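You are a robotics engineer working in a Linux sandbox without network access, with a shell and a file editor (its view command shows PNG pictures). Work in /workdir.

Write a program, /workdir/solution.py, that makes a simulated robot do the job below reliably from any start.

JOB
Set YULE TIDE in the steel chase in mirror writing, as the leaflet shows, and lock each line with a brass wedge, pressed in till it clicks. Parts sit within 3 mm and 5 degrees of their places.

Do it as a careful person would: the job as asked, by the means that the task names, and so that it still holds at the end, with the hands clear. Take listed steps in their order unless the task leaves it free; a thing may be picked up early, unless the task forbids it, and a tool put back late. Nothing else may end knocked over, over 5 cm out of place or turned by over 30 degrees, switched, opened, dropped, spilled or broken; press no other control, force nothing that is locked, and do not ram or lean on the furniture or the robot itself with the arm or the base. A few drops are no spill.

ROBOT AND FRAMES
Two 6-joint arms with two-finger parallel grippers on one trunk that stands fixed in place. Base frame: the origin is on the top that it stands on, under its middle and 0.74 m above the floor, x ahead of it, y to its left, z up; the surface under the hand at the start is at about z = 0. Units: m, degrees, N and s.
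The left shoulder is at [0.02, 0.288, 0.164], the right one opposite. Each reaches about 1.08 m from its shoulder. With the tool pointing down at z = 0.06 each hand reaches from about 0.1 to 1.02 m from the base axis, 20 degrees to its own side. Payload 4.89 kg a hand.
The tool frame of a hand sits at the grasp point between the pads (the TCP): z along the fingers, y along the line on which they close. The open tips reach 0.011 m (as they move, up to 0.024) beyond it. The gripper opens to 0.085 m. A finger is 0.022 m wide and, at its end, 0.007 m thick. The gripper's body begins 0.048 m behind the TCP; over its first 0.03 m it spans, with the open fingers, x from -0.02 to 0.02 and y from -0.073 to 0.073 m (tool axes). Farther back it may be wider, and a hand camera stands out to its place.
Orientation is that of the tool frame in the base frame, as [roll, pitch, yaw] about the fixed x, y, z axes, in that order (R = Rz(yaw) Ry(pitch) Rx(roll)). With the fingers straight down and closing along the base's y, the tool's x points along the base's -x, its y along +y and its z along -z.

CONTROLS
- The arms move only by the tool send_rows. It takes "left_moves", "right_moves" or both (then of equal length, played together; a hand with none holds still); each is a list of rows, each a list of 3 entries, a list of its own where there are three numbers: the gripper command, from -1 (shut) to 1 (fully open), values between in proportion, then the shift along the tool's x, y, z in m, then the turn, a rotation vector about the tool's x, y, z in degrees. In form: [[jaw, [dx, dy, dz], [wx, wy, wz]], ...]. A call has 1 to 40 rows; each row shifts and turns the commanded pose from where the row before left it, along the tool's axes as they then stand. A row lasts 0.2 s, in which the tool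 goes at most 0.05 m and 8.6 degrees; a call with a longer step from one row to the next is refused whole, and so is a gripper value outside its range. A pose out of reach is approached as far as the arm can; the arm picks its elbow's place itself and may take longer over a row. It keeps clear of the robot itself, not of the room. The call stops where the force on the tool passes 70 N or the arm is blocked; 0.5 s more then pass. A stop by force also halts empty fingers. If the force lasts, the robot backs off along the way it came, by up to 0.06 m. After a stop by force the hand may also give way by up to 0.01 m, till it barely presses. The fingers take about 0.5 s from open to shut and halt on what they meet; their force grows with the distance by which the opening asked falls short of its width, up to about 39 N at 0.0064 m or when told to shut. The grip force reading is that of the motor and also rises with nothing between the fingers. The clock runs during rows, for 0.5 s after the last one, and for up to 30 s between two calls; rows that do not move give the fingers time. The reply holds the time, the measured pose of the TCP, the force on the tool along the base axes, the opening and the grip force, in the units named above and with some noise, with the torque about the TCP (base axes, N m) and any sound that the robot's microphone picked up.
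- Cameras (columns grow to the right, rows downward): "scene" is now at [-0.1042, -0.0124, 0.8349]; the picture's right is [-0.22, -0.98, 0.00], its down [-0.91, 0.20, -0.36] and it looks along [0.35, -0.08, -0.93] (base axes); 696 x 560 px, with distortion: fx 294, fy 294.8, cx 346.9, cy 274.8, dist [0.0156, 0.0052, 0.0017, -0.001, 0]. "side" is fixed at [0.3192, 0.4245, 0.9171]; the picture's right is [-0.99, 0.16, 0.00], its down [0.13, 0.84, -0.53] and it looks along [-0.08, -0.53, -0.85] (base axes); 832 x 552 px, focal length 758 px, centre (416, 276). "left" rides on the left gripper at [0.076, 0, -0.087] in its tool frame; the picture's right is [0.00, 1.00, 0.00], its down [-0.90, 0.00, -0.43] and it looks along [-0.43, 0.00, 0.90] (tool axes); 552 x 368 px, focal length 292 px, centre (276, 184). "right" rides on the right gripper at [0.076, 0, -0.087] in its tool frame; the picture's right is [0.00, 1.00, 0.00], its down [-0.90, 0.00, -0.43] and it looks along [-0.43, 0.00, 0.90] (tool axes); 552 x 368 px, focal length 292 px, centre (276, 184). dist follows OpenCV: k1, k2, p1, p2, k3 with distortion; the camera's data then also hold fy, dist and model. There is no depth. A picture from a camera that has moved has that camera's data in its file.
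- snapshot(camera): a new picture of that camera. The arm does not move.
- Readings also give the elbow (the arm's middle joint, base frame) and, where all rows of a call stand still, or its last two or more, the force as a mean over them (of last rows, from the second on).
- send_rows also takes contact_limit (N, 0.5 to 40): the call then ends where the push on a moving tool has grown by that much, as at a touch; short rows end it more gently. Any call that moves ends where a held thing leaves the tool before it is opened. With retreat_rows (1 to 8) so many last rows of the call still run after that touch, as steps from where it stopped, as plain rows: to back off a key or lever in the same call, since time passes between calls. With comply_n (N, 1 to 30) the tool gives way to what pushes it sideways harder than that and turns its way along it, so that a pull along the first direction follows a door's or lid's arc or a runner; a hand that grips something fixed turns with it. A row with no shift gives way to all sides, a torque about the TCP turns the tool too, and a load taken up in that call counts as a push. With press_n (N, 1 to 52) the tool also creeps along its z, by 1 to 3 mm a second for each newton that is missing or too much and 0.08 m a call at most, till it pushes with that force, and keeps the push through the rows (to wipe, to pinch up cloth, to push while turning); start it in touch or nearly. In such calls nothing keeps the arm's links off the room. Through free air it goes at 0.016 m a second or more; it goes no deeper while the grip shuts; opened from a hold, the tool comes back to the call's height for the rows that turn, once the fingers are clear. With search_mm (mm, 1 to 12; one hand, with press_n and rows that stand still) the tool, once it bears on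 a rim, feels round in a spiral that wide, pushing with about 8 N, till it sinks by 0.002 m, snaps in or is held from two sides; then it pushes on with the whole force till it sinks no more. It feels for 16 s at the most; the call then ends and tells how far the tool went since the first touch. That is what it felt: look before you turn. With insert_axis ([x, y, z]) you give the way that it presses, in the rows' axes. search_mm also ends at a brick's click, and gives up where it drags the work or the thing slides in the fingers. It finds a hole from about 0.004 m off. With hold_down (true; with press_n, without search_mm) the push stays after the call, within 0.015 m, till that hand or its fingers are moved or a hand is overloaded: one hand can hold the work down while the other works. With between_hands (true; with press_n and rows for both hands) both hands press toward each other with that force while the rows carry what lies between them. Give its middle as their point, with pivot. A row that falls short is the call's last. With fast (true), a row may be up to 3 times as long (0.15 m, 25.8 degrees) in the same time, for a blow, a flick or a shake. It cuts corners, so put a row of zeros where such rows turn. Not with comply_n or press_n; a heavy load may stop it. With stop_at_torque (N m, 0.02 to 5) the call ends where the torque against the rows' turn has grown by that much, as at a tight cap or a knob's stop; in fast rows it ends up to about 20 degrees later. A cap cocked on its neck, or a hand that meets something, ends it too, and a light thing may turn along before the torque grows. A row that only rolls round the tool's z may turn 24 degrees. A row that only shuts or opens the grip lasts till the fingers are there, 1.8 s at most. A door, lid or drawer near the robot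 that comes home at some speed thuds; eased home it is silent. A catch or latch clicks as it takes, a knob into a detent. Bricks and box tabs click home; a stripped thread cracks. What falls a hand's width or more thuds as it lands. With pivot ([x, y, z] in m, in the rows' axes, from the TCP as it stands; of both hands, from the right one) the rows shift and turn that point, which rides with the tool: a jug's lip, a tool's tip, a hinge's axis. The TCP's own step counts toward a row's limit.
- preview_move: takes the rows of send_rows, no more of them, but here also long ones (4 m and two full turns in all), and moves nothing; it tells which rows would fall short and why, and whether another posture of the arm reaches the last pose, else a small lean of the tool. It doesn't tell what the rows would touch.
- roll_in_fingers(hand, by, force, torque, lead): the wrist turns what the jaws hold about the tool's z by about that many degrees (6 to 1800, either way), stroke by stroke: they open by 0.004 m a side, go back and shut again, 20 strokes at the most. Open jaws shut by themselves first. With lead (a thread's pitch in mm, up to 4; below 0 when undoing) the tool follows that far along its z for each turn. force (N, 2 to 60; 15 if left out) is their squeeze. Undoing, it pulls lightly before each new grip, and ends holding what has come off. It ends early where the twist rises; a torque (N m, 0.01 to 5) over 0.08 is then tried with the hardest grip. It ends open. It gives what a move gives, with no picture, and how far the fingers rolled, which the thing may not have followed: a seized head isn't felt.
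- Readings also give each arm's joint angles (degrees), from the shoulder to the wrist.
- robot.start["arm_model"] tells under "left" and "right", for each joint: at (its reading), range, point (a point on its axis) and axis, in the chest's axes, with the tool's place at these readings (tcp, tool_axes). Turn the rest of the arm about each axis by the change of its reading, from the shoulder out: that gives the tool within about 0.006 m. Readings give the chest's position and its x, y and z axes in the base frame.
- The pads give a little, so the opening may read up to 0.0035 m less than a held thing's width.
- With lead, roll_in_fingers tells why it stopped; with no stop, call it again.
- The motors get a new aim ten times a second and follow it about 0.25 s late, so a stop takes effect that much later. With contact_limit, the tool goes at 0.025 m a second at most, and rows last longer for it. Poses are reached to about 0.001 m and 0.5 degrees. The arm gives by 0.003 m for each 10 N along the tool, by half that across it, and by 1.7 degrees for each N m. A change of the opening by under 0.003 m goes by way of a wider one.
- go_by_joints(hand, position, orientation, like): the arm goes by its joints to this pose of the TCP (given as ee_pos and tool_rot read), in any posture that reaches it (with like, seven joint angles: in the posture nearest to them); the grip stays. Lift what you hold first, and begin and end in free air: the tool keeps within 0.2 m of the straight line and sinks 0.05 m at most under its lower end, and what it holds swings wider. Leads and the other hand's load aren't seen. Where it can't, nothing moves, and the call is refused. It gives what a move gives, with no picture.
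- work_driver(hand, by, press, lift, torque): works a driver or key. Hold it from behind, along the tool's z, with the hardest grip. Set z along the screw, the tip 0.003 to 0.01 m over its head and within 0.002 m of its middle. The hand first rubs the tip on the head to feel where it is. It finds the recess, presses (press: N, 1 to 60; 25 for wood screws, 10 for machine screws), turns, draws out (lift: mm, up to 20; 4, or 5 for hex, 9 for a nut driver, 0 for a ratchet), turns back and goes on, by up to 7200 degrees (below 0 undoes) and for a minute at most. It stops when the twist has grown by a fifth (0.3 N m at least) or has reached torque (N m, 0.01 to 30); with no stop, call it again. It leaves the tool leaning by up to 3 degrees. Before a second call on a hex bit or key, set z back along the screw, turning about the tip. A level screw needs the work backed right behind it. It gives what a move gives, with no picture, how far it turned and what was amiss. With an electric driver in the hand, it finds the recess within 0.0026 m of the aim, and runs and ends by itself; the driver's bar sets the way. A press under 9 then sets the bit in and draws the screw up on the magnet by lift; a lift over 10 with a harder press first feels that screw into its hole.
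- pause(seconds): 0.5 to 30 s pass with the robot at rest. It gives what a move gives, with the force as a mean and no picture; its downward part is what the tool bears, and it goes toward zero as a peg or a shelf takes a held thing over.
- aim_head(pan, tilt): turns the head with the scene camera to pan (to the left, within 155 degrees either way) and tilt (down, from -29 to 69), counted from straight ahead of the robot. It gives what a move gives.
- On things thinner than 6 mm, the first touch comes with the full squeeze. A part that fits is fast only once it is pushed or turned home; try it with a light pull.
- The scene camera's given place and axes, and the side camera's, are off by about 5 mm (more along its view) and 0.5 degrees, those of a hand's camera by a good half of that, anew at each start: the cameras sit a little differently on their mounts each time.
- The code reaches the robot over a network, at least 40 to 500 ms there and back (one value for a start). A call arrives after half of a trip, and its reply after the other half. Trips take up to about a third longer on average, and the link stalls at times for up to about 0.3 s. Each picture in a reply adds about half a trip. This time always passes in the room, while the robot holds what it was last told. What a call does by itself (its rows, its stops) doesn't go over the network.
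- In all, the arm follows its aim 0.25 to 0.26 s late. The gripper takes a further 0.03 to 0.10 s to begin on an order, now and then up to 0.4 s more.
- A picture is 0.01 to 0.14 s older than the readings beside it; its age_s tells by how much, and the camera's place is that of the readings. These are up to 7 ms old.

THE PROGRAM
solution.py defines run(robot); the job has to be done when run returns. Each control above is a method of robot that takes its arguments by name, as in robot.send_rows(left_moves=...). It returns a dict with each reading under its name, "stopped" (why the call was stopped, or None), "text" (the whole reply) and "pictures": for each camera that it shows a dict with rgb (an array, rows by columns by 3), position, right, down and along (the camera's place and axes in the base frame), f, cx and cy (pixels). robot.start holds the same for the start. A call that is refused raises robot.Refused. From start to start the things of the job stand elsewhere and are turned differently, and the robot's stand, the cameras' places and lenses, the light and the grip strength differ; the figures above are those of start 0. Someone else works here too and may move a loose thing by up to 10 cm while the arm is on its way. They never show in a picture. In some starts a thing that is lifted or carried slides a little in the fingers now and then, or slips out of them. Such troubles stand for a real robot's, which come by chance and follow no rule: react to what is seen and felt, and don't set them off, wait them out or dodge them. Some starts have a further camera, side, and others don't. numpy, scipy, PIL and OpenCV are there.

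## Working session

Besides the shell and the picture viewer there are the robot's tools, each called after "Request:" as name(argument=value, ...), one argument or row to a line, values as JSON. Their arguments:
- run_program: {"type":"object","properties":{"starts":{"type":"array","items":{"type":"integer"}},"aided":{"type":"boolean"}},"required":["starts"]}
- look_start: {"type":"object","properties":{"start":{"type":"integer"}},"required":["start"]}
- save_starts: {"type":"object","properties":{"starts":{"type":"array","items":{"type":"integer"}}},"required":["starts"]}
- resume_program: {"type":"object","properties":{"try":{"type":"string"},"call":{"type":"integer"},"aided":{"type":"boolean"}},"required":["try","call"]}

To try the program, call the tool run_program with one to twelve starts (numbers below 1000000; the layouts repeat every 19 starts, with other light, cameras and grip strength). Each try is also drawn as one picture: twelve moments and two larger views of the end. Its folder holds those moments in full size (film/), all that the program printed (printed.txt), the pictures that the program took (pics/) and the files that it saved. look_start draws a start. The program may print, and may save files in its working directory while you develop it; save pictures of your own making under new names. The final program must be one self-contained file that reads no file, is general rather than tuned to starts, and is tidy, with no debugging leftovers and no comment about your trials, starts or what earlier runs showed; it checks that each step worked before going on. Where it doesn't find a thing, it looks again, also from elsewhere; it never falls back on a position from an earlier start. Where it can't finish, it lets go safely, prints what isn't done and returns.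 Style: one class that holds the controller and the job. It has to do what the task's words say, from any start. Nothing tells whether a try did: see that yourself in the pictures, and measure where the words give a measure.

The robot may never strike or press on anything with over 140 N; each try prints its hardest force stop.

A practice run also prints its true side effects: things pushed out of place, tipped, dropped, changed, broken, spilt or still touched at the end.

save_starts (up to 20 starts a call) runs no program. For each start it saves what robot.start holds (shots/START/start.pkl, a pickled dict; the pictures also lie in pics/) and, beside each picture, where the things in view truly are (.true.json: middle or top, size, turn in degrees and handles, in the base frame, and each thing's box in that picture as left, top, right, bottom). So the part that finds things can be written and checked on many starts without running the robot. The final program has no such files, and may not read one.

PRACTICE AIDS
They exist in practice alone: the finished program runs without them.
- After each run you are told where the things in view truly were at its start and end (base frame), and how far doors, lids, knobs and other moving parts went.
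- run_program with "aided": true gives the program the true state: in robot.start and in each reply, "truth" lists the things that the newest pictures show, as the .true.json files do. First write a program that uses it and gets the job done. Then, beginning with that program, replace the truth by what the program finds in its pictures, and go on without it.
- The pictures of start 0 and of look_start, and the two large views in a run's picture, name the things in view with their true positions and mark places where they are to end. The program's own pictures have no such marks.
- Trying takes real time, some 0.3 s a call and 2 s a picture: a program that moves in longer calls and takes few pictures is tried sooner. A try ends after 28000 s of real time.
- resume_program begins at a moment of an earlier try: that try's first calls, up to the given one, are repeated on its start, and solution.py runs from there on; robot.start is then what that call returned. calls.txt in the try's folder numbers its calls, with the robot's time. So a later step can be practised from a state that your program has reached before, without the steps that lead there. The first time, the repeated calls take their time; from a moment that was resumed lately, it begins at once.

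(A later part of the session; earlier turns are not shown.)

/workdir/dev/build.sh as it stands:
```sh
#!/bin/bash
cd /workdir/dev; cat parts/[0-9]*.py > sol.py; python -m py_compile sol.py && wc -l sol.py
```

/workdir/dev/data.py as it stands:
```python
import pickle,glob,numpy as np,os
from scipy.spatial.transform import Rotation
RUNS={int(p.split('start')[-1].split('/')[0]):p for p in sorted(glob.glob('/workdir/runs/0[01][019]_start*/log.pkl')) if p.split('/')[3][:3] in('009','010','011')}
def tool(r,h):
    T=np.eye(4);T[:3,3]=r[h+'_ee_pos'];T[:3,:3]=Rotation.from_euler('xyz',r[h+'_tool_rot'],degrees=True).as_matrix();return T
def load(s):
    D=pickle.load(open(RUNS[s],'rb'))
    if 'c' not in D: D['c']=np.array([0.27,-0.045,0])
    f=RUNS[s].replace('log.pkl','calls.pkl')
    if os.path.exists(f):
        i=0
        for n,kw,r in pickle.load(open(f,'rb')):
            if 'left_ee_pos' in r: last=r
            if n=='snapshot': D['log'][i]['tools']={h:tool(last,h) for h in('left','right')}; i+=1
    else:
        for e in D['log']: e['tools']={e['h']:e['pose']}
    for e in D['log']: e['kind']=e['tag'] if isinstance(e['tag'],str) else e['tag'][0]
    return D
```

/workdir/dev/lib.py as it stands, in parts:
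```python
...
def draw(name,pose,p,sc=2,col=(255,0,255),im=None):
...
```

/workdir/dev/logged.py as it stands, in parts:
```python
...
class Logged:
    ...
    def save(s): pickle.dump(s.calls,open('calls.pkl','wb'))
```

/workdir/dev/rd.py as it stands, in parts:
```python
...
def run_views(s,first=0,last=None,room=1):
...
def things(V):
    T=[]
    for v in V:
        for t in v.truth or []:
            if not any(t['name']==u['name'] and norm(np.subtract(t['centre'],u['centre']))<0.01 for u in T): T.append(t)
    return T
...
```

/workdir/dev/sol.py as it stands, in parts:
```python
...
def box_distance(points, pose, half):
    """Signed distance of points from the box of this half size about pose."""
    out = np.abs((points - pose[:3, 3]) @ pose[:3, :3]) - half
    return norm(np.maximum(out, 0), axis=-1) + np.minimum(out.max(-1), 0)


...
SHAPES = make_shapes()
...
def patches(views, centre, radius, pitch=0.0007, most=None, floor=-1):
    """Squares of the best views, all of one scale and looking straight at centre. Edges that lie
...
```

```bash
cd /workdir/dev; sed -n 300,600p parts/60_controller.py
```

```text
        views, part = [], None
        for eye in eyes:
            hidden = room_distance(self.room, np.linspace(spot, eye, 12)[3:]).min() == 0
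            if (not hidden or len(views) < 2) and (view := self.look(spot, eye)):
                views.append(view)
                if len(views) > 1:
                    part, sure = self.identify(spot, views)
                    needed = 2 + (tilt_of(part.pose) > 5) + 2 * (tilt_of(part.pose) > 45)
                    if part.quality < 0.35 or (sure and len(views) >= needed):
                        break
                    spot = part.pose[:3, 3]
        self.loose = [other for other in self.loose if other is not guess]
        if not part or part.quality < 0.5:
            return None
        self.loose = [part] + [other for other in self.loose if not overlap(other, part)]
        return part

    def find(self, name):
        """A loose part of this name, just seen from close by. A block that has fallen over is
        hard to read, so one that may be it will do until it stands."""
        for again in range(4):
            if again:
                self.survey()
            for guess in sorted(self.loose, key=lambda part: -part.odds.get(name, 0))[:3]:
                if guess.odds.get(name, 0) > 0.75 and (part := self.inspect(guess)):
                    if part.name == name or (tilt_of(part.pose) > 45 and part.odds.get(name, 0) > 0.85):
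                        return part
                    part.odds = {part.name: 1}
        raise RuntimeError(f"no {name} is to be seen")

    def follow_chase(self, views):
        """Checks that the chase is where it was, and keeps up with a small shift."""
        parts = self.type_set() + ([make_part(self.held.name, self.tool() @ self.held.pose)] if self.held else [])
        seen = patches([without(view, parts) for view in views], self.chase[:3, 3], 0.13, 0.0009)
        fit = refine("chase", self.chase[None], seen, (0.005, 0.005, 0, 0, 0, 3), WIDE_SEARCH)
        if fit.quality < 0.4 and fit.shown > 0.3:
            self.loose = []
            raise RuntimeError("the chase is not where it was")
        metres, degrees = difference(fit.pose, self.chase)
        if fit.quality > 0.75 and not self.held and (metres > 0.0025 or degrees > 1):
            self.chase = fit.pose

    def follow_held(self, view):
        """Checks how the part sits between the fingers, and keeps up with any slip."""

    def is_seated(self, slot, views):
        pose = self.chase @ slot.pose
        fit = refine(slot.name, pose[None], patches(views, pose[:3, 3], 0.04, floor=CHASE_TOP + 0.003), LYING_FLAT)
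        metres, degrees = difference(fit.pose, pose)
        return fit.quality > 0.5 and metres < 0.0025 and degrees < 4

    def proofread(self):
        """Checks all that was set; a part that is out of its place counts as loose again."""
        middle, views = self.chase[:3, 3], []
        wrong = [slot for slot in self.slots if slot.filled]
        for side in (SIDE[self.hand] * Y, -X, -SIDE[self.hand] * Y):
            if wrong and (view := self.look(middle, middle + 0.08 * side + 0.18 * Z)):
                views.append(view)
                self.follow_chase(views)
                wrong = [slot for slot in wrong if not self.is_seated(slot, views)]
        for slot in wrong:
            slot.filled = False
            self.loose.insert(0, make_part(slot.name, self.chase @ slot.pose))

    # ------------------------------------------------------------ handling

    def rate(self, part, poses, grasps, width, costs, slot=None):
        """The ways in which either hand can make these grasps of the part, with their costs."""
        ways, tools = [], poses @ grasps
        costs = costs + (lean_of(tools) / 60) ** 2
        for tool in self.shunned:
            metres, degrees = difference(tool, tools)
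            costs = costs + 15 * ((metres < 0.01) & (degrees < 15))
        stations = [tools, backed_off(tools)] + ([self.chase @ slot.pose @ grasps] if slot else [])
        reaching = {hand: np.max([self.reaching_cost(hand, at) for at in stations], 0)
                    + difference(self.aims[hand], tools)[1] / 360 for hand in SIDE}
        for spare, cost in ((0.014, 0), (0.008, 1)):
            gaps = self.hand_gap(tools, gripping_balls(width, width + spare), part)
            for hand in SIDE:
                totals = costs + cost + tightness(gaps - 0.0015, 0.004) + reaching[hand]
                ways += [SimpleNamespace(cost=totals[i], hand=hand, pose=poses[i], tool=tools[i], slot=slot,
                                         width=width, opening=width + spare)
                         for i in np.argsort(totals)[:4] if totals[i] < np.inf]
        return ways

    def ways_to_take(self, part, slot=None):
        """Ways to take a part, the best first: to set it at once, or else to lay it down better."""
        half, ways = SHAPES[part.name].half, []
        if slot and slot.name == part.name and tilt_of(part.pose) < 45:
            poses, grasps = map(np.array, zip(*product(part.pose @ likenesses(part.name), setting_grasps(part.name))))
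            ways = self.rate(part, poses, grasps, 2 * half[1], 0, slot)
            yield from sorted((way for way in ways if way.cost < 10), key=lambda way: way.cost)
        ways = [way for way in ways if way.cost >= 10]
        for axis, width in enumerate(2 * half):
            grasps, holds = shifting_grasps(part.name, axis)
            costs = 3 * (1 - holds) + resting_costs(part.name, grasps, gripping_balls(width, width + 0.014))
            usable = (holds > 0.35) & (costs < np.inf) & (lean_of(part.pose @ grasps) < MOST_LEAN)
            if usable.any():
                ways += self.rate(part, np.array([part.pose] * usable.sum()), grasps[usable], width, costs[usable])
        yield from sorted(ways, key=lambda way: way.cost)

    def pick_up(self, part, slot):
        """Lifts a part; True if it is held so that it can be set in the slot."""
        for way in self.ways_to_take(part, slot):
            self.use(way.hand)
            self.grip(way.opening)
            if self.travel(backed_off(way.tool), way.tool):
                break
        else:
            self.loose = self.loose[1:] + [part]
            raise RuntimeError(f"there is no way to take the {part.name}")
        fit = refine(part.name, part.pose[None], patches([self.picture()], part.pose[:3, 3], 0.05), LYING_FLAT)
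        metres, degrees = difference(fit.pose, part.pose)
        if fit.quality < 0.3 or metres > 0.004 or degrees > 6:
            raise RuntimeError(f"the {part.name} is not where it was")
        if not (self.creep(0.6 * way.tool + 0.4 * backed_off(way.tool)) and self.feel(way.tool)):
            self.shunned.append(way.tool)
            raise RuntimeError(f"the fingers met something at the {part.name}")
        self.grip(0)
        if abs(self.width() - way.width) > 0.004:
            raise RuntimeError(f"the fingers missed the {part.name}")
        pose = inv(self.tool()) @ way.pose
        axis = pose[:3, np.abs(pose[1, :3]).argmax()]
        pose = nudge(pose, np.r_[-pose[1, 3] * Y, swing(axis, np.sign(axis[1]) * Y)])
        self.held = SimpleNamespace(name=part.name, pose=pose, width=self.width())
        self.loose = [other for other in self.loose if other is not part]
        self.move(backed_off(way.tool))
        return way.slot is not None

    def release(self):
        opening, self.held = self.held.width + 0.011, None
        self.grip(opening)
        self.move(backed_off(self.aims[self.hand]))

    def ways_to_lay(self):
        """Poses on free spots of the mat in which the held part can be laid, the best first."""
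        name, mat, ways = self.held.name, self.room.mat, []
        spots = MAP_POINTS[::6, ::6].reshape(-1, 3) + 0.02 * Z
        space = np.minimum(self.space_at(spots), 0.025 - box_distance(spots, mat.pose, mat.half + Z))
        costs = 3 * tightness(space - 0.03, 0.03) + norm(spots - self.tool()[:3, 3], axis=1)
        index, yaws = grid(np.argsort(costs)[:40], np.arange(0, 360, 30)).T
        balls = gripping_balls(self.held.width, self.held.width + 0.011)
        for steps, attitude in RESTS:
            poses = shift(spots[index]) @ turn(Z, yaws) @ attitude
            poses[:, 2, 3] = MAT_TOP + depth_below(name, attitude)
            tools = poses @ inv(self.held.pose)
            if lean_of(tools[0]) < MOST_LEAN + 10:
                totals = (10 * steps + costs[index] + tightness(self.hand_gap(tools, balls) + 0.002, 0.01)
                          + np.maximum(*(self.reaching_cost(self.hand, at) for at in (tools, backed_off(tools))))
                          + difference(self.tool(), tools)[1] / 180)
                for yaw in np.unique(yaws):
                    i = np.where(yaws == yaw, totals, np.inf).argmin()
                    part = make_part(name, poses[i])
                    if yaws[i] == yaw and totals[i] < np.inf:
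                        ways.append(SimpleNamespace(cost=totals[i], part=part, steps=steps))
        ways.sort(key=lambda way: way.cost)
        for way in ways:
            if any(then.cost < 10 * way.steps for then in self.ways_to_take(way.part, self.next_slot())):
                yield way.part
        yield from (way.part for way in ways)

    def put_down(self):
        """Lays the held part on the mat, upright if the grip allows it."""
        for part in self.ways_to_lay():
            tool = part.pose @ inv(self.held.pose)
            if self.travel(backed_off(tool), tool):
                break
        else:
            raise RuntimeError(f"there is no way to lay down the {self.held.name}")
        self.follow_held(self.picture())
        tool = part.pose @ inv(self.held.pose)
        self.loose.insert(0, part)
        if self.feel(shift(0.016 * Z) @ tool, 0.005):
            self.feel(shift(-0.004 * Z) @ tool, 0.001, 3)
        if self.tool()[2, 3] > tool[2, 3] + 0.01:
            part.odds = {}
            raise RuntimeError("something lies on the spot")
        self.release()

    def insert(self, slot):
        """Sets the held part into its pocket, and pushes a block up against the line."""
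        def tool_at(height):
            gap = 0.0005 if slot.name == WEDGE else 0.005
            return self.chase @ shift([-gap, 0, height]) @ slot.pose @ inv(self.held.pose)

        def offset():
            return (inv(self.chase @ slot.pose) @ self.tool() @ self.held.pose)[:3, 3]

        if not self.travel(tool_at(HOVER), tool_at(0)):
            raise RuntimeError("there is no way to the chase")
        view = self.picture()
        self.follow_chase([view])
        self.follow_held(view)
        if not (self.creep(tool_at(0.03)) and self.creep(tool_at(0.014))):
            raise RuntimeError(f"something is in the {slot.name}'s way")
        self.clicked = False
        self.feel(tool_at(-0.003))
        if offset()[2] > 0.003:
            self.stay(3, press_n=8, search_mm=3)
        if offset()[2] > 0.006:
            raise RuntimeError(f"the {slot.name} does not go in")
        if slot.name != WEDGE:
            self.move(shift(0.001 * Z) @ self.aims[self.hand])
            self.feel(shift((0.004 - offset()[0]) * self.chase[:3, 0]) @ self.aims[self.hand], 0.001)
        self.release()
        slot.filled = True

    def lock(self, slot):
        """Presses the wedge home with the shut fingertips, clear of the block beside it."""
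        tools = self.chase @ slot.pose @ shift([-0.006, 0, SHAPES[WEDGE].top + tip_reach(0)]) @ pointing_down([0, 180])
        tool = tools[difference(self.tool(), tools)[1].argmin()]
        self.grip(0)
        if self.creep(shift(0.015 * Z) @ tool):
            self.feel(shift(-0.002 * Z) @ tool)
            for force in (15, 30, 45):
                self.stay(3, press_n=force)
                if self.clicked:
                    break
        self.move(backed_off(self.aims[self.hand]))
        slot.filled = self.clicked
        if not self.clicked:
            self.loose.insert(0, make_part(WEDGE, self.chase @ slot.pose))
            raise RuntimeError("the wedge did not click")

    def free_hand(self):
        """Lifts the hand clear and lays down anything that it holds."""
        if not self.held and self.openings[self.hand] == 0:
            self.grip(min(self.width() + 0.011, OPEN))
        self.rise(0.11)
        if self.held:
            self.put_down()

    # ------------------------------------------------------------ the job

    def step(self):
        """Sets the next part, or else lays it where it can be taken better."""
        self.free_hand()
        slot = self.next_slot()
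        if self.pick_up(self.find(slot.name), slot):
            self.insert(slot)
            if slot.name == WEDGE:
                self.lock(slot)
            self.proofread()

    def begin(self):
        for hand in SIDE:
            self.hand = hand
            self.rise(PARK_HEIGHT)
        for hand in SIDE:
            self.hand = hand
            self.park()

    def withdraw(self):
        self.free_hand()
        self.park()

    def let_go(self):
        """Sets the held part down right under the hand."""
        self.feel(shift(-self.tool()[2, 3] * Z) @ self.aims[self.hand], 0.003)
        self.release()

    def attempt(self, action):
        try:
            action()
        except (RuntimeError, self.robot.Refused) as trouble:
            print(f"Setback: {trouble}.")
            return False
        return True

    def run(self):
        setbacks = not self.attempt(self.begin)
        for _ in range(50):
            if self.wanted() and setbacks < 10:
                setbacks += not self.attempt(self.step)
        for _ in range(3):
            if self.attempt(self.withdraw):
                break
            if self.held:
                self.attempt(self.let_go)
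        print(f"Not set: {', '.join(self.wanted())}." if self.wanted() else "Both lines are set and locked.")


def run(robot):
    Typesetter(robot).run()
```

```bash
cd /workdir/dev; cat devrun.py rd.py lib.py ed.py all.sh; cat t30.py t29.py t31.py
```

```text
"""dev only: runs sol.py with a log of calls and a trace of what it decides"""
import sys,pickle,time,traceback,os,zlib
os.environ.setdefault('OMP_NUM_THREADS','1'); os.environ.setdefault('OPENBLAS_NUM_THREADS','1')
sys.path.insert(0,'/workdir/dev')
import sol
from sol import *
cv2.setNumThreads(1)
np.set_printoptions(suppress=True,precision=4,linewidth=170)
class Logged:
    def __init__(s,robot):
        s._r=robot; s.start=robot.start; s.Refused=robot.Refused; s.n=0; s.truth=None; s.f=open('calls.pkl','wb'); s.put('start',{},{k:v for k,v in robot.start.items() if k!='pictures'})
    def put(s,*a): pickle.dump(a,s.f); s.f.flush()
    def __getattr__(s,n):
        f=getattr(s._r,n)
        def g(**kw):
            r=f(**kw); s.n+=1; s.put(n,kw,r)
            if n=='snapshot' and r.get('truth'): s.truth=r['truth']
            if n=='preview_move' and 'every row' not in r['text']: say('preview:',r['text'][:150])
            if n=='send_rows':
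                if r['stopped'] and 'contact_limit' not in kw: say('stopped:',str(r['stopped'])[:110])
                for l in r['text'].split('\n'):
                    if 'heard' in l or 'leant' in l: say('text:',l[:150])
            return r
        return g
def read_log(p):
    L=[]
    with open(p,'rb') as f:
        while True:
            try: L.append(pickle.load(f))
            except EOFError: return L
class Replay:
    Refused=KeyError
    def __init__(s,p,stop=None): s.L=read_log(p); s.start=s.L[0][2]; s.n=0; s.truth=None; s.stop=stop
    def __getattr__(s,n):
        def g(**kw):
            s.n+=1
            if s.n>=len(s.L) or s.n==s.stop: raise EOFError('end of log')
            m,k,r=s.L[s.n]
            if m!=n: raise EOFError(f'diverged at {s.n}: {m} vs {n}')
            if n=='snapshot' and r.get('truth'): s.truth=r['truth']
            return r
        return g
ROBOT=None; OUT=None
def say(*a): print('[%d]'%ROBOT.n,*a,file=OUT,flush=True)
def name_of(t):
    n=t['name']; return 'wedge' if 'wedge' in n else n.split()[1].upper() if 'block' in n else 'chase' if 'chase' in n else None
def versus(name,pose):
    T=[t for t in ROBOT.truth or [] if name_of(t) not in(None,'chase')]
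    if not T: return ''
    t=min(T,key=lambda t:norm(t['centre']-pose[:3,3])); dy=(np.degrees(np.arctan2(pose[1,0],pose[0,0]))-t['yaw']+90)%180-90
    return '| true %s t%d err %s dyaw %.1f'%(name_of(t),t['tilt'],((pose[:3,3]-t['centre'])*1e3).round(1),dy)
_refine=sol.refine
def traced(name,starts,seen,doubt,*a):
    fit=_refine(name,starts,seen,doubt,*a); who=sys._getframe(1).f_code.co_name
    if who in('pick_up','follow_held','follow_chase','is_seated','confirm'):
        d=inv(starts[0])@fit.pose
        if who!='is_seated' or fit.quality<0.62 or norm(d[:3,3])>0.0013 or norm(rotation_of(d))>2:
            say('   ',who,name,'q%.2f'%fit.quality,'d',(d[:3,3]*1e3).round(1),rotation_of(d).round(1),versus(name,fit.pose) if who=='follow_held' else '')
    return fit
sol.refine=traced
class Dev(Typesetter):
    only_survey=False
    def survey(s):
        t=time.process_time(); super().survey()
        say('SURVEY',s.surveys,'cpu %.0f'%(time.process_time()-t),'chase',s.chase[:2,3],'%.2f'%rotation_of(s.chase)[2],' '.join('%s(%.0f,%.0f t%.0f q%.2f)'%(p.name,*p.pose[:2,3]*1e3,tilt_of(p.pose),p.quality) for p in s.loose))
        if OUT.name=='trace.txt': pickle.dump((s.room,s.loose,s.chase,s.mounts),open('room%d.pkl'%s.surveys,'wb'))
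        if s.only_survey: raise EOFError('survey only')
    def look(s,target,eye,*a):
        v=super().look(target,eye,*a)
        if v is None or norm(v.camera[:3,3]-eye)>0.07: say('    look from',np.round(eye,2),'->',v and v.camera[:3,3].round(2))
        return v
    def identify(s,spot,views):
        p,sure=super().identify(spot,views)
        say('  identify',len(views),p.name,'t%.0f q%.2f'%(tilt_of(p.pose),p.quality),'sure' if sure else 'unsure',p.pose[:3,3].round(3),{k:round(float(v),2) for k,v in p.odds.items() if v>0.8 and k!=p.name},versus(p.name,p.pose))
        return p,sure
    def ways_to_take(s,part,slot=None):
        top=sys._getframe(1).f_code.co_name=='pick_up'
        for way in super().ways_to_take(part,slot):
            G=inv(way.pose)@way.tool
            if top: say('  way %s %s c%.1f %s lean%.0f ax%d sp%.0f'%(part.name,way.hand,way.cost,'SET' if way.slot else 'shift',lean_of(way.tool),np.abs(G[:3,1]).argmax(),(way.opening-way.width)*1e3))
            yield way
    def send(s,poses,**kw):
        ok=super().send(poses,**kw)
        if s.slot is not None and s.held and ('press_n' in kw or kw.get('contact_limit') and (not ok or s.tool()[2,3]<0.055)) or 'press_n' in kw:
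            o=(inv(s.chase@s.slot.pose)@s.tool()@(s.held.pose if s.held else np.eye(4)))
            say('    ','search' if 'search_mm' in kw else 'press' if 'press_n' in kw else 'feel',ok,(o[:3,3]*1e3).round(1),rotation_of(o).round(1) if s.held else '',s.reply[s.hand+'_wrist_force'],str(s.reply['stopped'] or '')[:90] if 'press_n' in kw else '')
        return ok
    def picture(s):
        v=super().picture()
        if s.held and ROBOT.truth:
            P=s.tool()@s.held.pose; T=[t for t in ROBOT.truth if name_of(t) not in(None,'chase')]
            t=min(T,key=lambda t:norm(t['centre']-P[:3,3])); d=(t['centre']-P[:3,3])@s.tool()[:3,:3]*1e3
            if norm(d)>1.8 or abs(t['tilt']-tilt_of(P))>2.5: say('    SLID',name_of(t),d.round(1),'tilt',t['tilt'],'vs %.0f'%tilt_of(P),'yaw',t['yaw'])
        return v
    slot=None
    def insert(s,slot):
        s.slot=slot; say('INSERT',slot.name,s.hand,'clock %.0f'%s.reply['clock']); super().insert(slot)
    def step(s):
        s.slot=None
        try: super().step()
        except RuntimeError as e: say('SETBACK',e); raise
    def put_down(s):
        super().put_down(); p=s.loose[0]; say('LAID',p.name,p.pose[:3,3].round(3),'t%.0f lean%.0f'%(tilt_of(p.pose),lean_of(s.tool())))
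def run(robot,only_survey=False):
    global ROBOT,OUT
    ROBOT=Logged(robot); OUT=open('trace.txt','w'); t=Dev(ROBOT); t.only_survey=only_survey; t0=time.time()
    try: t.run()
    except EOFError: pass
    except Exception: print(traceback.format_exc()[-1200:])
    print('calls',ROBOT.n,'clock',t.reply['clock'],'real %.0f cpu %.0f'%(time.time()-t0,time.process_time()))
def replay(folder,stop=None,cls=Dev,quiet=False):
    global ROBOT,OUT
    ROBOT=Replay(folder+'/calls.pkl',stop); OUT=open('/dev/null','w') if quiet else sys.stdout; t=cls(ROBOT)
    try: t.run()
    except EOFError as e: print(e)
    return t
# views from the log of a run
from lib import *
from devrun import read_log
from data import tool
import re,os
def folder(s): return s if isinstance(s,str) and '/' in s else sorted(p for p in glob.glob(f'/workdir/runs/*_start{s}') if os.path.exists(p+'/room1.pkl'))[-1]
def surveys(s): return [int(n) for n in re.findall(r'\[(\d+)\] SURVEY',open(folder(s)+'/trace.txt').read())]
def run_views(s,first=0,last=None,room=1):
    F=folder(s); R,parts,chase,mounts=pickle.load(open(F+f'/room{room}.pkl','rb')); last=last or surveys(s)[0]; G={}; V=[]
    with open(F+'/calls.pkl','rb') as f:
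        for n in range(last+1):
            m,k,r=pickle.load(f)
            if 'left_ee_pos' in r: prev=r
            if m=='snapshot':
                h=k['camera']; pic=r['pictures'][h]
                if G.get(h) is None: G[h]=white_balance(pic['rgb'])
                if n>=first:
                    v=make_view(pic,h,mounts[h],G[h],robot_balls({g:tool(prev,g) for g in SIDE},{g:min(OPEN,prev[g+'_gripper_width']) for g in SIDE},h))
                    v.n=n; v.truth=r.get('truth'); v.tool=tool(prev,h); V.append(v)
    return V,chase
def things(V):
    T=[]
    for v in V:
        for t in v.truth or []:
            if not any(t['name']==u['name'] and norm(np.subtract(t['centre'],u['centre']))<0.01 for u in T): T.append(t)
    return T
def show_map(R,parts,s,T=()):
    H=((R.spans==0)*LEVELS).max(-1)
    im=cv2.applyColorMap(np.uint8(H/0.27*255),cv2.COLORMAP_TURBO)[...,::-1].copy(); im[H==0]=255
    im=cv2.resize(im,None,fx=2,fy=2,interpolation=0)
    px=lambda p:np.int32(np.round((p[:,1::-1]-[MAP_Y[0],MAP_X[0]])/CELL*2+0.5))
    box=lambda pose,half,col:cv2.polylines(im,[cv2.convexHull(px(place(pose,grid([-1,1],[-1,1],[-1,1])*half)))],True,col)
    for p in parts: box(p.pose,SHAPES[p.name].half,(0,0,0))
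    box(R.mat.pose,R.mat.half,(0,150,0))
    for t in T:
        if 'tray' in t['name']: box(shift(t['centre'])@turn(Z,t['yaw']),np.array(t['size'])/2,(255,0,255))
    im=im[::-1,::-1][40:,60:-60].copy(); cv2.putText(im,str(s),(10,30),0,1,(0,0,0),2); return im
import glob,sys,time,pickle
sys.path.insert(0,'/workdir/dev')
import sol
from sol import *
from data import load,RUNS
from geo import save
np.set_printoptions(suppress=True,precision=4,linewidth=170)
def views_of(D,mounts=None):
    G={};V=[]
    for e in D['log']:
        G[e['h']]=G[e['h']] if e['h'] in G else white_balance(e['pic']['rgb'])
        v=make_view(e['pic'],e['h'],mounts[e['h']] if mounts else np.eye(4),G[e['h']],robot_balls(e['tools'],dict.fromkeys(SIDE,OPEN),e['h'])); v.kind=e['kind']; v.tag=e['tag']; v.truth=e['truth']; V.append(v)
    return V
def name_of(t):
    n=t['name']; return 'wedge' if 'wedge' in n else n.split()[1].upper() if 'block' in n else 'chase' if 'chase' in n else None
def draw(name,pose,p,sc=2,col=(255,0,255),im=None):
    if im is None:
        rgb=cv2.warpPerspective(p.view.rgb,p.warp,p.clear.shape,flags=cv2.INTER_CUBIC)
        im=cv2.resize(np.clip(rgb*p.view.gains*(0.6+0.4*p.clear[...,None]),0,255).astype(np.uint8),None,fx=sc,fy=sc,interpolation=cv2.INTER_CUBIC)
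    if name is None: return im
    E=SHAPES[name].edges; L=inv(p.camera)@pose; eye=inv(L)[:3,3]
    for e in E:
        l,r=(eye-e[:3])@e[6:9]>0,(eye-e[:3])@e[9:12]>0
        if (l!=r or (l and e[13])) and place(pose,e[None,:3])[0,2]>p.floor:
            q=place(L,np.array([e[:3]-e[3:6]/4,e[:3]+e[3:6]/4])); q=(q[:,:2]/q[:,2:]*p.focal+len(p.clear)/2+0.5)*sc-0.5
            cv2.line(im,*[tuple(int(a) for a in w*16) for w in q],col,1,cv2.LINE_AA,4)
    return im
ALL=[n for l in LINES for n in l[2]]
def sub(f,*pairs):
    p='/workdir/dev/parts/'+f if not f.startswith('/') else f; s=open(p).read()
    for a,b in zip(pairs[::2],pairs[1::2]):
        assert s.count(a)==1,(f,s.count(a),a); s=s.replace(a,b)
    open(p,'w').write(s)
def between(f,a,b,new):
    p='/workdir/dev/parts/'+f if not f.startswith('/') else f; s=open(p).read()
    assert s.count(a)==1,(f,s.count(a),a); i=s.index(a); j=s.index(b,i) if b else len(s); open(p,'w').write(s[:i]+new+s[j:])
#!/bin/bash
# usage: all.sh script.py starts...
f=$1; shift; A=(); B=(); i=0
for s in "$@"; do if ((i++%2)); then B+=($s); else A+=($s); fi; done
export OMP_NUM_THREADS=1 OPENBLAS_NUM_THREADS=1 OPENCV_FOR_THREADS_NUM=1
python $f "${A[@]}" > ../tmp/o1.txt 2>&1 & python $f "${B[@]}" > ../tmp/o2.txt 2>&1; wait; cat ../tmp/o1.txt ../tmp/o2.txt
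from rd import *
for s in map(int,sys.argv[1:]):
    V,chase=run_views(s); t0=time.time(); R=map_room(V,chase); parts=pickle.load(open(folder(s)+'/room1.pkl','rb'))[1]
    pickle.dump((R,parts,chase),open(f'../tmp/map{s}.pkl','wb')); cv2.imwrite(f'../tmp/map{s}.png',show_map(R,parts,s,things(V))[...,::-1]); print(s,'%.1f s'%(time.time()-t0),R.low,R.high)
# why is there no way to take a part
from lib import *
class Fake:
    Refused=KeyError
    def __init__(s):
        s.T={h:shift([0.5,0.25*SIDE[h],0.31])@pointing_down(0) for h in SIDE}; s.w=dict.fromkeys(SIDE,OPEN); s.start=s.read(); s.n=0; s.rows=0; s.hold=0
    def read(s):
        r=dict(text='',stopped=None)
        for h,T in s.T.items(): r[h+'_ee_pos']=T[:3,3].copy(); r[h+'_tool_rot']=Rotation.from_matrix(T[:3,:3]).as_euler('xyz',degrees=True); r[h+'_gripper_width']=s.w[h]
        return r
    def send_rows(s,**kw):
        s.n+=1
        for h in SIDE:
            for j,d,w in kw.get(h+'_moves',[]):
                assert norm(d)<=0.05 and norm(w)<=8.6
                s.T[h]=s.T[h]@shift(d)@turn(w); s.w[h]=max((j+1)/2*OPEN,s.hold); s.rows+=1
        return s.read()
    def preview_move(s,**kw): return dict(text='every row is in reach')
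    def pause(s,**kw): return s.read()
def setup(s):
    R,parts,chase=pickle.load(open(f'../tmp/map{s}.pkl','rb'))
    f=Fake(); t=Typesetter(f); t.room=R; t.chase=chase; t.loose=parts
    for h in SIDE: t.hand=h; t.park()
    return f,t
if __name__=='__main__':
    f,t=setup(int(sys.argv[1])); xy=np.array(sys.argv[2:4],float)/1e3
    part=min(t.loose,key=lambda p:norm(p.pose[:2,3]-xy)); print(part.name,part.pose[:3,3],tilt_of(part.pose),'parks',[p[:3,3].round(2) for p in t.parks.values()],t.room.low,t.room.high)
    for axis,width in enumerate(2*SHAPES[part.name].half):
        g,hold=shifting_grasps(part.name,axis); c=resting_costs(part.name,g,gripping_balls(width,width+0.014))
        ok=(hold>0.35)&(c<np.inf)&(lean_of(part.pose@g)<MOST_LEAN); T=part.pose@g[ok]
        if not ok.any(): continue
        gap=t.hand_gap(T,gripping_balls(width,width+0.008),part)
        for h in SIDE:
            m=np.minimum(t.arm_margin(h,T),t.arm_margin(h,backed_off(T))); i=np.minimum(m,(gap-0.0015)*3).argmax()
            print('axis',axis,h,'n',ok.sum(),'gap ok',(gap>0.0015).sum(),'arm ok',(m>0).sum(),'both',((gap>0.0015)&(m>0)).sum(),'best gap %.4f m %.3f'%(gap[i],m[i]),'z',T[i,:3,2].round(2),'x',T[i,:3,0].round(2),'slack %.3f'%arm_shape(h,T[i])[2])
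    print([(w.hand,round(w.cost,1)) for w in t.ways_to_take(part,t.slots[4] if part.name==WEDGE else None)][:10])
# coverage: for which part poses is there a way to take it
from t29 import *
from rd import show_map
for s in map(int,sys.argv[1:]):
    f,t=setup(s); rng=np.random.default_rng(s); c=t.chase[:3,3]; res=[]; t0=time.time(); t.loose=[]
    while len(res)<110:
        name=rng.choice(list('YULETID')+[WEDGE]*2); p=c+[rng.uniform(-0.22,0.25),rng.choice([-1,1])*rng.uniform(0.2,0.38),0]
        if min(np.hypot(p[0]-0.06,abs(p[1])-0.42)-0.14,p[0]-0.07)<0: continue
        e=box_distance(p,t.room.mat.pose,t.room.mat.half+Z); pose=shift(p+Z*(SHAPES[name].half[2]+(MAT_TOP if e<0.02 else 0)))@turn(Z,rng.uniform(0,360))
        if t.space_at(place(pose,corners_of(name))).min()<0.004: continue
        part=make_part(name,pose); t.loose=[part]; slot=[q for q in t.slots if q.name==name][0]
        w=next(t.ways_to_take(part,slot),None); res.append((part,w)); t.loose=[]
    im=show_map(t.room,[],s)
    for p,w in res:
        q=place(p.pose,grid([-1,1],[-1,1],[0])*SHAPES[p.name].half); q=np.int32(np.round((q[:,1::-1]-[MAP_Y[0],MAP_X[0]])/CELL*2+0.5)); q=np.int32([len(MAP_Y)*2-1-60,len(MAP_X)*2-1-40]-q)
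        cv2.polylines(im,[cv2.convexHull(q)],True,(255,0,0) if w is None else (0,170,0) if w.cost<10 else (150,150,150),2 if w is None else 1)
    cv2.imwrite(f'../tmp/cov{s}.png',im[...,::-1]); print(s,'no way',sum(w is None for p,w in res),'of',len(res),'%.0f s'%(time.time()-t0)); pickle.dump([p for p,w in res if w is None],open(f'../tmp/noway{s}.pkl','wb'))
```

```bash
cd /workdir/dev; cat t23.py; for s in 7 18 16; do echo == $s; grep -n -E "SURVEY|SETBACK|INSERT" ../runs/014_start$s/trace.txt | cut -c1-230 | head -14; done; df -h /workdir | tail -1; nproc
```

```text
from lib import *
from devrun import read_log
L=read_log(sys.argv[1]+'/calls.pkl'); ims=[]
for n in map(int,sys.argv[2:]):
    m,k,r=L[n]; assert m=='snapshot',(n,m)
    im=r['pictures'][k['camera']]['rgb'].copy(); cv2.putText(im,str(n),(5,20),0,0.7,(255,255,0),2); ims.append(im)
while len(ims)%3: ims.append(0*ims[0])
from PIL import Image
Image.fromarray(np.vstack([np.hstack(ims[i:i+3]) for i in range(0,len(ims),3)])).save('../tmp/m.png')
== 7
4:[119] SURVEY 1 cpu 38 chase [0.3202 0.0055] -90.21 D(425,184 t0 q0.85) V(450,-224 t0 q0.81) P(281,155 t0 q0.82) E(496,25 t0 q0.76) Y(269,209 t0 q0.83) F(370,-144 t0 q0.79) I(333,214 t0 q0.80) U(275,-368 t0 q0.63) T(190,162 t18 q
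8:[140] SETBACK the fingers missed the Y
14:[240] SURVEY 2 cpu 38 chase [0.3202 0.0055] -90.21 D(425,184 t0 q0.83) V(450,-225 t0 q0.81) Y(271,269 t0 q0.79) P(281,155 t0 q0.81) F(370,-144 t0 q0.73) U(275,-368 t0 q0.68) E(496,25 t0 q0.72) T(190,162 t18 q0.70) I(332,215 t0 
18:[266] INSERT Y left clock 385
20:[268] SETBACK the Y slipped out of the fingers
21:[366] SURVEY 3 cpu 37 chase [0.3202 0.0055] -90.21 D(425,184 t0 q0.84) V(450,-225 t0 q0.79) E(496,25 t0 q0.73) F(370,-144 t0 q0.73) P(281,155 t0 q0.70) U(275,-368 t0 q0.63) L(204,30 t17 q0.73) T(190,162 t18 q0.69) wedge(184,-10
24:[463] SURVEY 4 cpu 33 chase [0.3202 0.0055] -90.21 D(424,184 t0 q0.85) V(450,-225 t0 q0.83) P(280,155 t0 q0.81) F(370,-144 t0 q0.74) E(497,25 t1 q0.74) U(275,-368 t0 q0.64) T(189,162 t18 q0.69) L(204,30 t18 q0.72) I(333,214 t0 
25:[558] SURVEY 5 cpu 30 chase [0.3202 0.0055] -90.21 D(425,184 t0 q0.86) P(281,155 t0 q0.86) V(450,-224 t0 q0.78) E(496,25 t0 q0.74) U(275,-368 t0 q0.70) F(370,-144 t0 q0.73) I(333,214 t0 q0.77) L(204,29 t18 q0.71) T(190,162 t18 
26:[558] SETBACK no Y is to be seen
27:[652] SURVEY 6 cpu 31 chase [0.3202 0.0055] -90.21 D(425,184 t0 q0.83) E(496,25 t0 q0.80) V(450,-225 t0 q0.78) P(281,155 t0 q0.82) F(370,-144 t0 q0.78) U(275,-368 t0 q0.63) T(189,162 t17 q0.70) L(204,30 t18 q0.72) I(333,214 t0 
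29:[748] SURVEY 7 cpu 28 chase [0.3202 0.0055] -90.21 D(425,184 t0 q0.85) V(450,-225 t0 q0.81) P(281,155 t0 q0.82) F(370,-144 t0 q0.73) U(275,-368 t0 q0.68) E(496,25 t0 q0.68) T(189,162 t19 q0.72) I(332,214 t0 q0.73) L(203,29 t18 
30:[842] SURVEY 8 cpu 23 chase [0.3202 0.0055] -90.21 D(425,184 t0 q0.85) V(450,-225 t0 q0.79) P(281,156 t0 q0.82) U(275,-368 t0 q0.71) E(496,25 t0 q0.73) F(370,-144 t0 q0.74) L(204,30 t17 q0.73) I(332,214 t0 q0.73) E(190,262 t90 
31:[842] SETBACK no Y is to be seen
33:[937] SURVEY 9 cpu 32 chase [0.3202 0.0055] -90.21 D(424,184 t0 q0.87) P(280,155 t0 q0.83) E(496,26 t0 q0.73) V(449,-224 t0 q0.73) F(370,-144 t0 q0.74) T(189,162 t17 q0.71) L(203,30 t18 q0.73) U(275,-368 t0 q0.61) I(333,214 t0 
== 18
1:[142] SURVEY 1 cpu 34 chase [ 0.2691 -0.0953] -90.06 V(399,-326 t0 q0.92) D(308,33 t0 q0.79) E(402,-182 t0 q0.86) Y(433,-72 t0 q0.88) F(319,-246 t0 q0.87) P(229,55 t0 q0.76) E(413,175 t0 q0.72) T(210,-399 t22 q0.83) wedge(130,-1
5:[162] INSERT Y right clock 249
7:[164] SETBACK the Y slipped out of the fingers
10:[257] SURVEY 2 cpu 33 chase [ 0.2691 -0.0953] -90.06 V(399,-325 t0 q0.92) D(308,33 t0 q0.82) E(402,-182 t0 q0.81) F(319,-246 t0 q0.86) P(229,55 t0 q0.76) E(413,175 t0 q0.74) T(211,-399 t22 q0.82) U(93,-285 t0 q0.70) I(254,121 t
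11:[353] SURVEY 3 cpu 29 chase [ 0.2691 -0.0953] -90.06 V(399,-325 t0 q0.93) E(402,-181 t0 q0.86) D(308,33 t0 q0.76) F(319,-245 t0 q0.80) E(413,175 t0 q0.75) P(229,55 t0 q0.76) U(93,-285 t0 q0.71) T(211,-399 t21 q0.82) I(254,122 t
13:[450] SURVEY 4 cpu 34 chase [ 0.2691 -0.0953] -90.06 V(399,-326 t0 q0.93) E(402,-181 t0 q0.90) D(308,33 t0 q0.76) F(319,-246 t0 q0.84) P(229,55 t0 q0.78) E(413,175 t0 q0.78) T(211,-399 t22 q0.81) U(93,-284 t0 q0.76) wedge(130,-
14:[450] SETBACK no Y is to be seen
17:[539] SURVEY 5 cpu 28 chase [ 0.2691 -0.0953] -90.06 V(399,-326 t0 q0.90) E(402,-182 t0 q0.83) F(319,-246 t0 q0.85) P(229,55 t0 q0.78) D(308,33 t2 q0.73) E(413,175 t0 q0.73) T(210,-399 t21 q0.80) U(93,-285 t0 q0.70) I(254,121 t
19:[630] SURVEY 6 cpu 25 chase [ 0.2691 -0.0953] -90.06 V(398,-326 t0 q0.93) D(308,33 t0 q0.78) E(402,-181 t0 q0.84) E(413,175 t0 q0.76) F(319,-245 t0 q0.82) P(229,55 t0 q0.75) T(211,-399 t22 q0.81) U(93,-284 t0 q0.77) I(254,121 t
23:[713] SURVEY 7 cpu 27 chase [ 0.2691 -0.0953] -90.06 V(399,-326 t0 q0.94) D(308,33 t0 q0.81) E(402,-182 t0 q0.84) F(319,-245 t0 q0.85) P(229,55 t0 q0.77) E(413,175 t0 q0.74) T(210,-399 t22 q0.81) I(254,121 t0 q0.71) U(93,-285 t
24:[713] SETBACK no Y is to be seen
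27:[812] SURVEY 8 cpu 20 chase [ 0.2691 -0.0953] -90.06 V(399,-326 t0 q0.91) D(308,33 t0 q0.79) E(402,-181 t0 q0.84) P(229,55 t0 q0.78) F(319,-245 t0 q0.82) E(413,175 t0 q0.76) U(93,-284 t0 q0.72) T(211,-399 t21 q0.83) I(254,122 t
29:[907] SURVEY 9 cpu 31 chase [ 0.2691 -0.0953] -90.06 E(402,-181 t0 q0.89) V(399,-326 t0 q0.90) D(308,32 t0 q0.77) P(229,55 t0 q0.80) E(413,175 t0 q0.76) F(319,-246 t0 q0.80) T(210,-399 t23 q0.80) wedge(130,-105 t0 q0.83) U(93,-
31:[999] SURVEY 10 cpu 28 chase [ 0.2691 -0.0953] -90.06 D(308,33 t0 q0.82) V(399,-326 t0 q0.89) E(402,-182 t0 q0.83) F(319,-246 t0 q0.88) P(229,55 t0 q0.77) E(413,175 t0 q0.74) T(211,-399 t22 q0.80) U(93,-285 t0 q0.70) wedge(130,
== 16
1:[136] SURVEY 1 cpu 35 chase [0.2692 0.0052] -90.15 Y(335,252 t0 q0.92) V(399,-225 t0 q0.80) U(288,-274 t0 q0.78) P(229,156 t0 q0.79) D(232,317 t14 q0.75) F(319,-145 t0 q0.79) E(276,-206 t0 q0.73) E(135,117 t0 q0.72) T(87,17 t0 q
5:[158] INSERT Y left clock 241
13:[200] INSERT U right clock 302
28:[271] INSERT L left clock 408
38:[316] INSERT E right clock 482
48:[368] INSERT wedge left clock 572
60:[417] SETBACK the fingers missed the T
62:[523] SURVEY 2 cpu 26 chase [0.2692 0.0052] -90.15 P(229,155 t0 q0.85) V(399,-225 t0 q0.80) D(232,317 t14 q0.78) T(55,99 t0 q0.75) E(135,117 t0 q0.69) F(319,-145 t0 q0.72) I(414,57 t0 q0.73) wedge(145,-136 t90 q0.78)
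70:[576] INSERT T left clock 876
81:[620] INSERT I left clock 937
96:[763] SURVEY 3 cpu 23 chase [0.2692 0.0052] -90.15 V(399,-225 t0 q0.81) D(232,318 t14 q0.77) F(319,-145 t0 q0.78) P(230,155 t0 q0.75) E(135,117 t0 q0.70) wedge(145,-136 t90 q0.81)
102:[880] SURVEY 4 cpu 24 chase [0.2692 0.0052] -90.15 V(399,-225 t0 q0.83) P(230,155 t0 q0.80) E(135,117 t0 q0.73) D(232,317 t14 q0.69) F(318,-145 t0 q0.73) wedge(145,-136 t90 q0.81)
103:[974] SURVEY 5 cpu 15 chase [0.2692 0.0052] -90.15 P(230,155 t0 q0.82) D(232,317 t14 q0.77) V(399,-225 t0 q0.74) E(135,117 t0 q0.70) F(319,-145 t0 q0.73) wedge(145,-136 t90 q0.79)
104:[974] SETBACK no I is to be seen
/dev/vda        252G  7.1G   75G   9% /
2
```

```bash
cd /workdir/dev; cat > t32.py <<'E'
# chase crops from a survey
from rd import *
from PIL import Image
rows=[]
for s,a,b in ((7,268,366),(18,164,257),(16,620,763)):
    V,chase=run_views(f'/workdir/runs/014_start{s}',a,b)
    P=patches(V,chase[:3,3]+0.02*Z,0.11,most=4)
    ims=[draw(None,None,p,sc=1.25) for p in P]
    for im,p in zip(ims,P): cv2.putText(im,str(p.view.n),(5,20),0,0.7,(255,255,0),2)
    rows.append(np.hstack(ims))
    print([(t['name'],np.round(t['centre'],3),t['tilt']) for t in things(V) if box_distance(np.array(t['centre'])*[1,1,0],chase,SHAPES['chase'].half)<0])
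Image.fromarray(np.vstack(rows)).save('../tmp/m.png')
E
./build.sh; python t32.py
```

```text
1366 sol.py
[('letter y block', array([ 0.351, -0.014,  0.029]), 18), ('steel type chase', array([0.32 , 0.005, 0.016]), 0), ('type project board', array([0.365, 0.005, 0.005]), 0)]
[('letter y block', array([ 0.304, -0.142,  0.028]), 15), ('steel type chase', array([ 0.27 , -0.095,  0.016]), 0), ('type project board', array([ 0.315, -0.095,  0.005]), 0)]
[('letter y block', array([ 0.304, -0.045,  0.024]), 0), ('letter u block', array([ 0.304, -0.013,  0.024]), 0), ('letter l block', array([0.304, 0.014, 0.024]), 0), ('letter e block', array([0.304, 0.04 , 0.024]), 0), ('letter t block', array([ 0.236, -0.041,  0.024]), 0), ('letter i block', array([ 0.236, -0.014,  0.094]), 0), ('brass wedge', array([0.304, 0.063, 0.022]), 0), ('steel type chase', array([0.27 , 0.005, 0.016]), 0), ('type project board', array([0.315, 0.005, 0.005]), 0), ('letter i block', array([ 0.236, -0.015,  0.024]), 0)]
```

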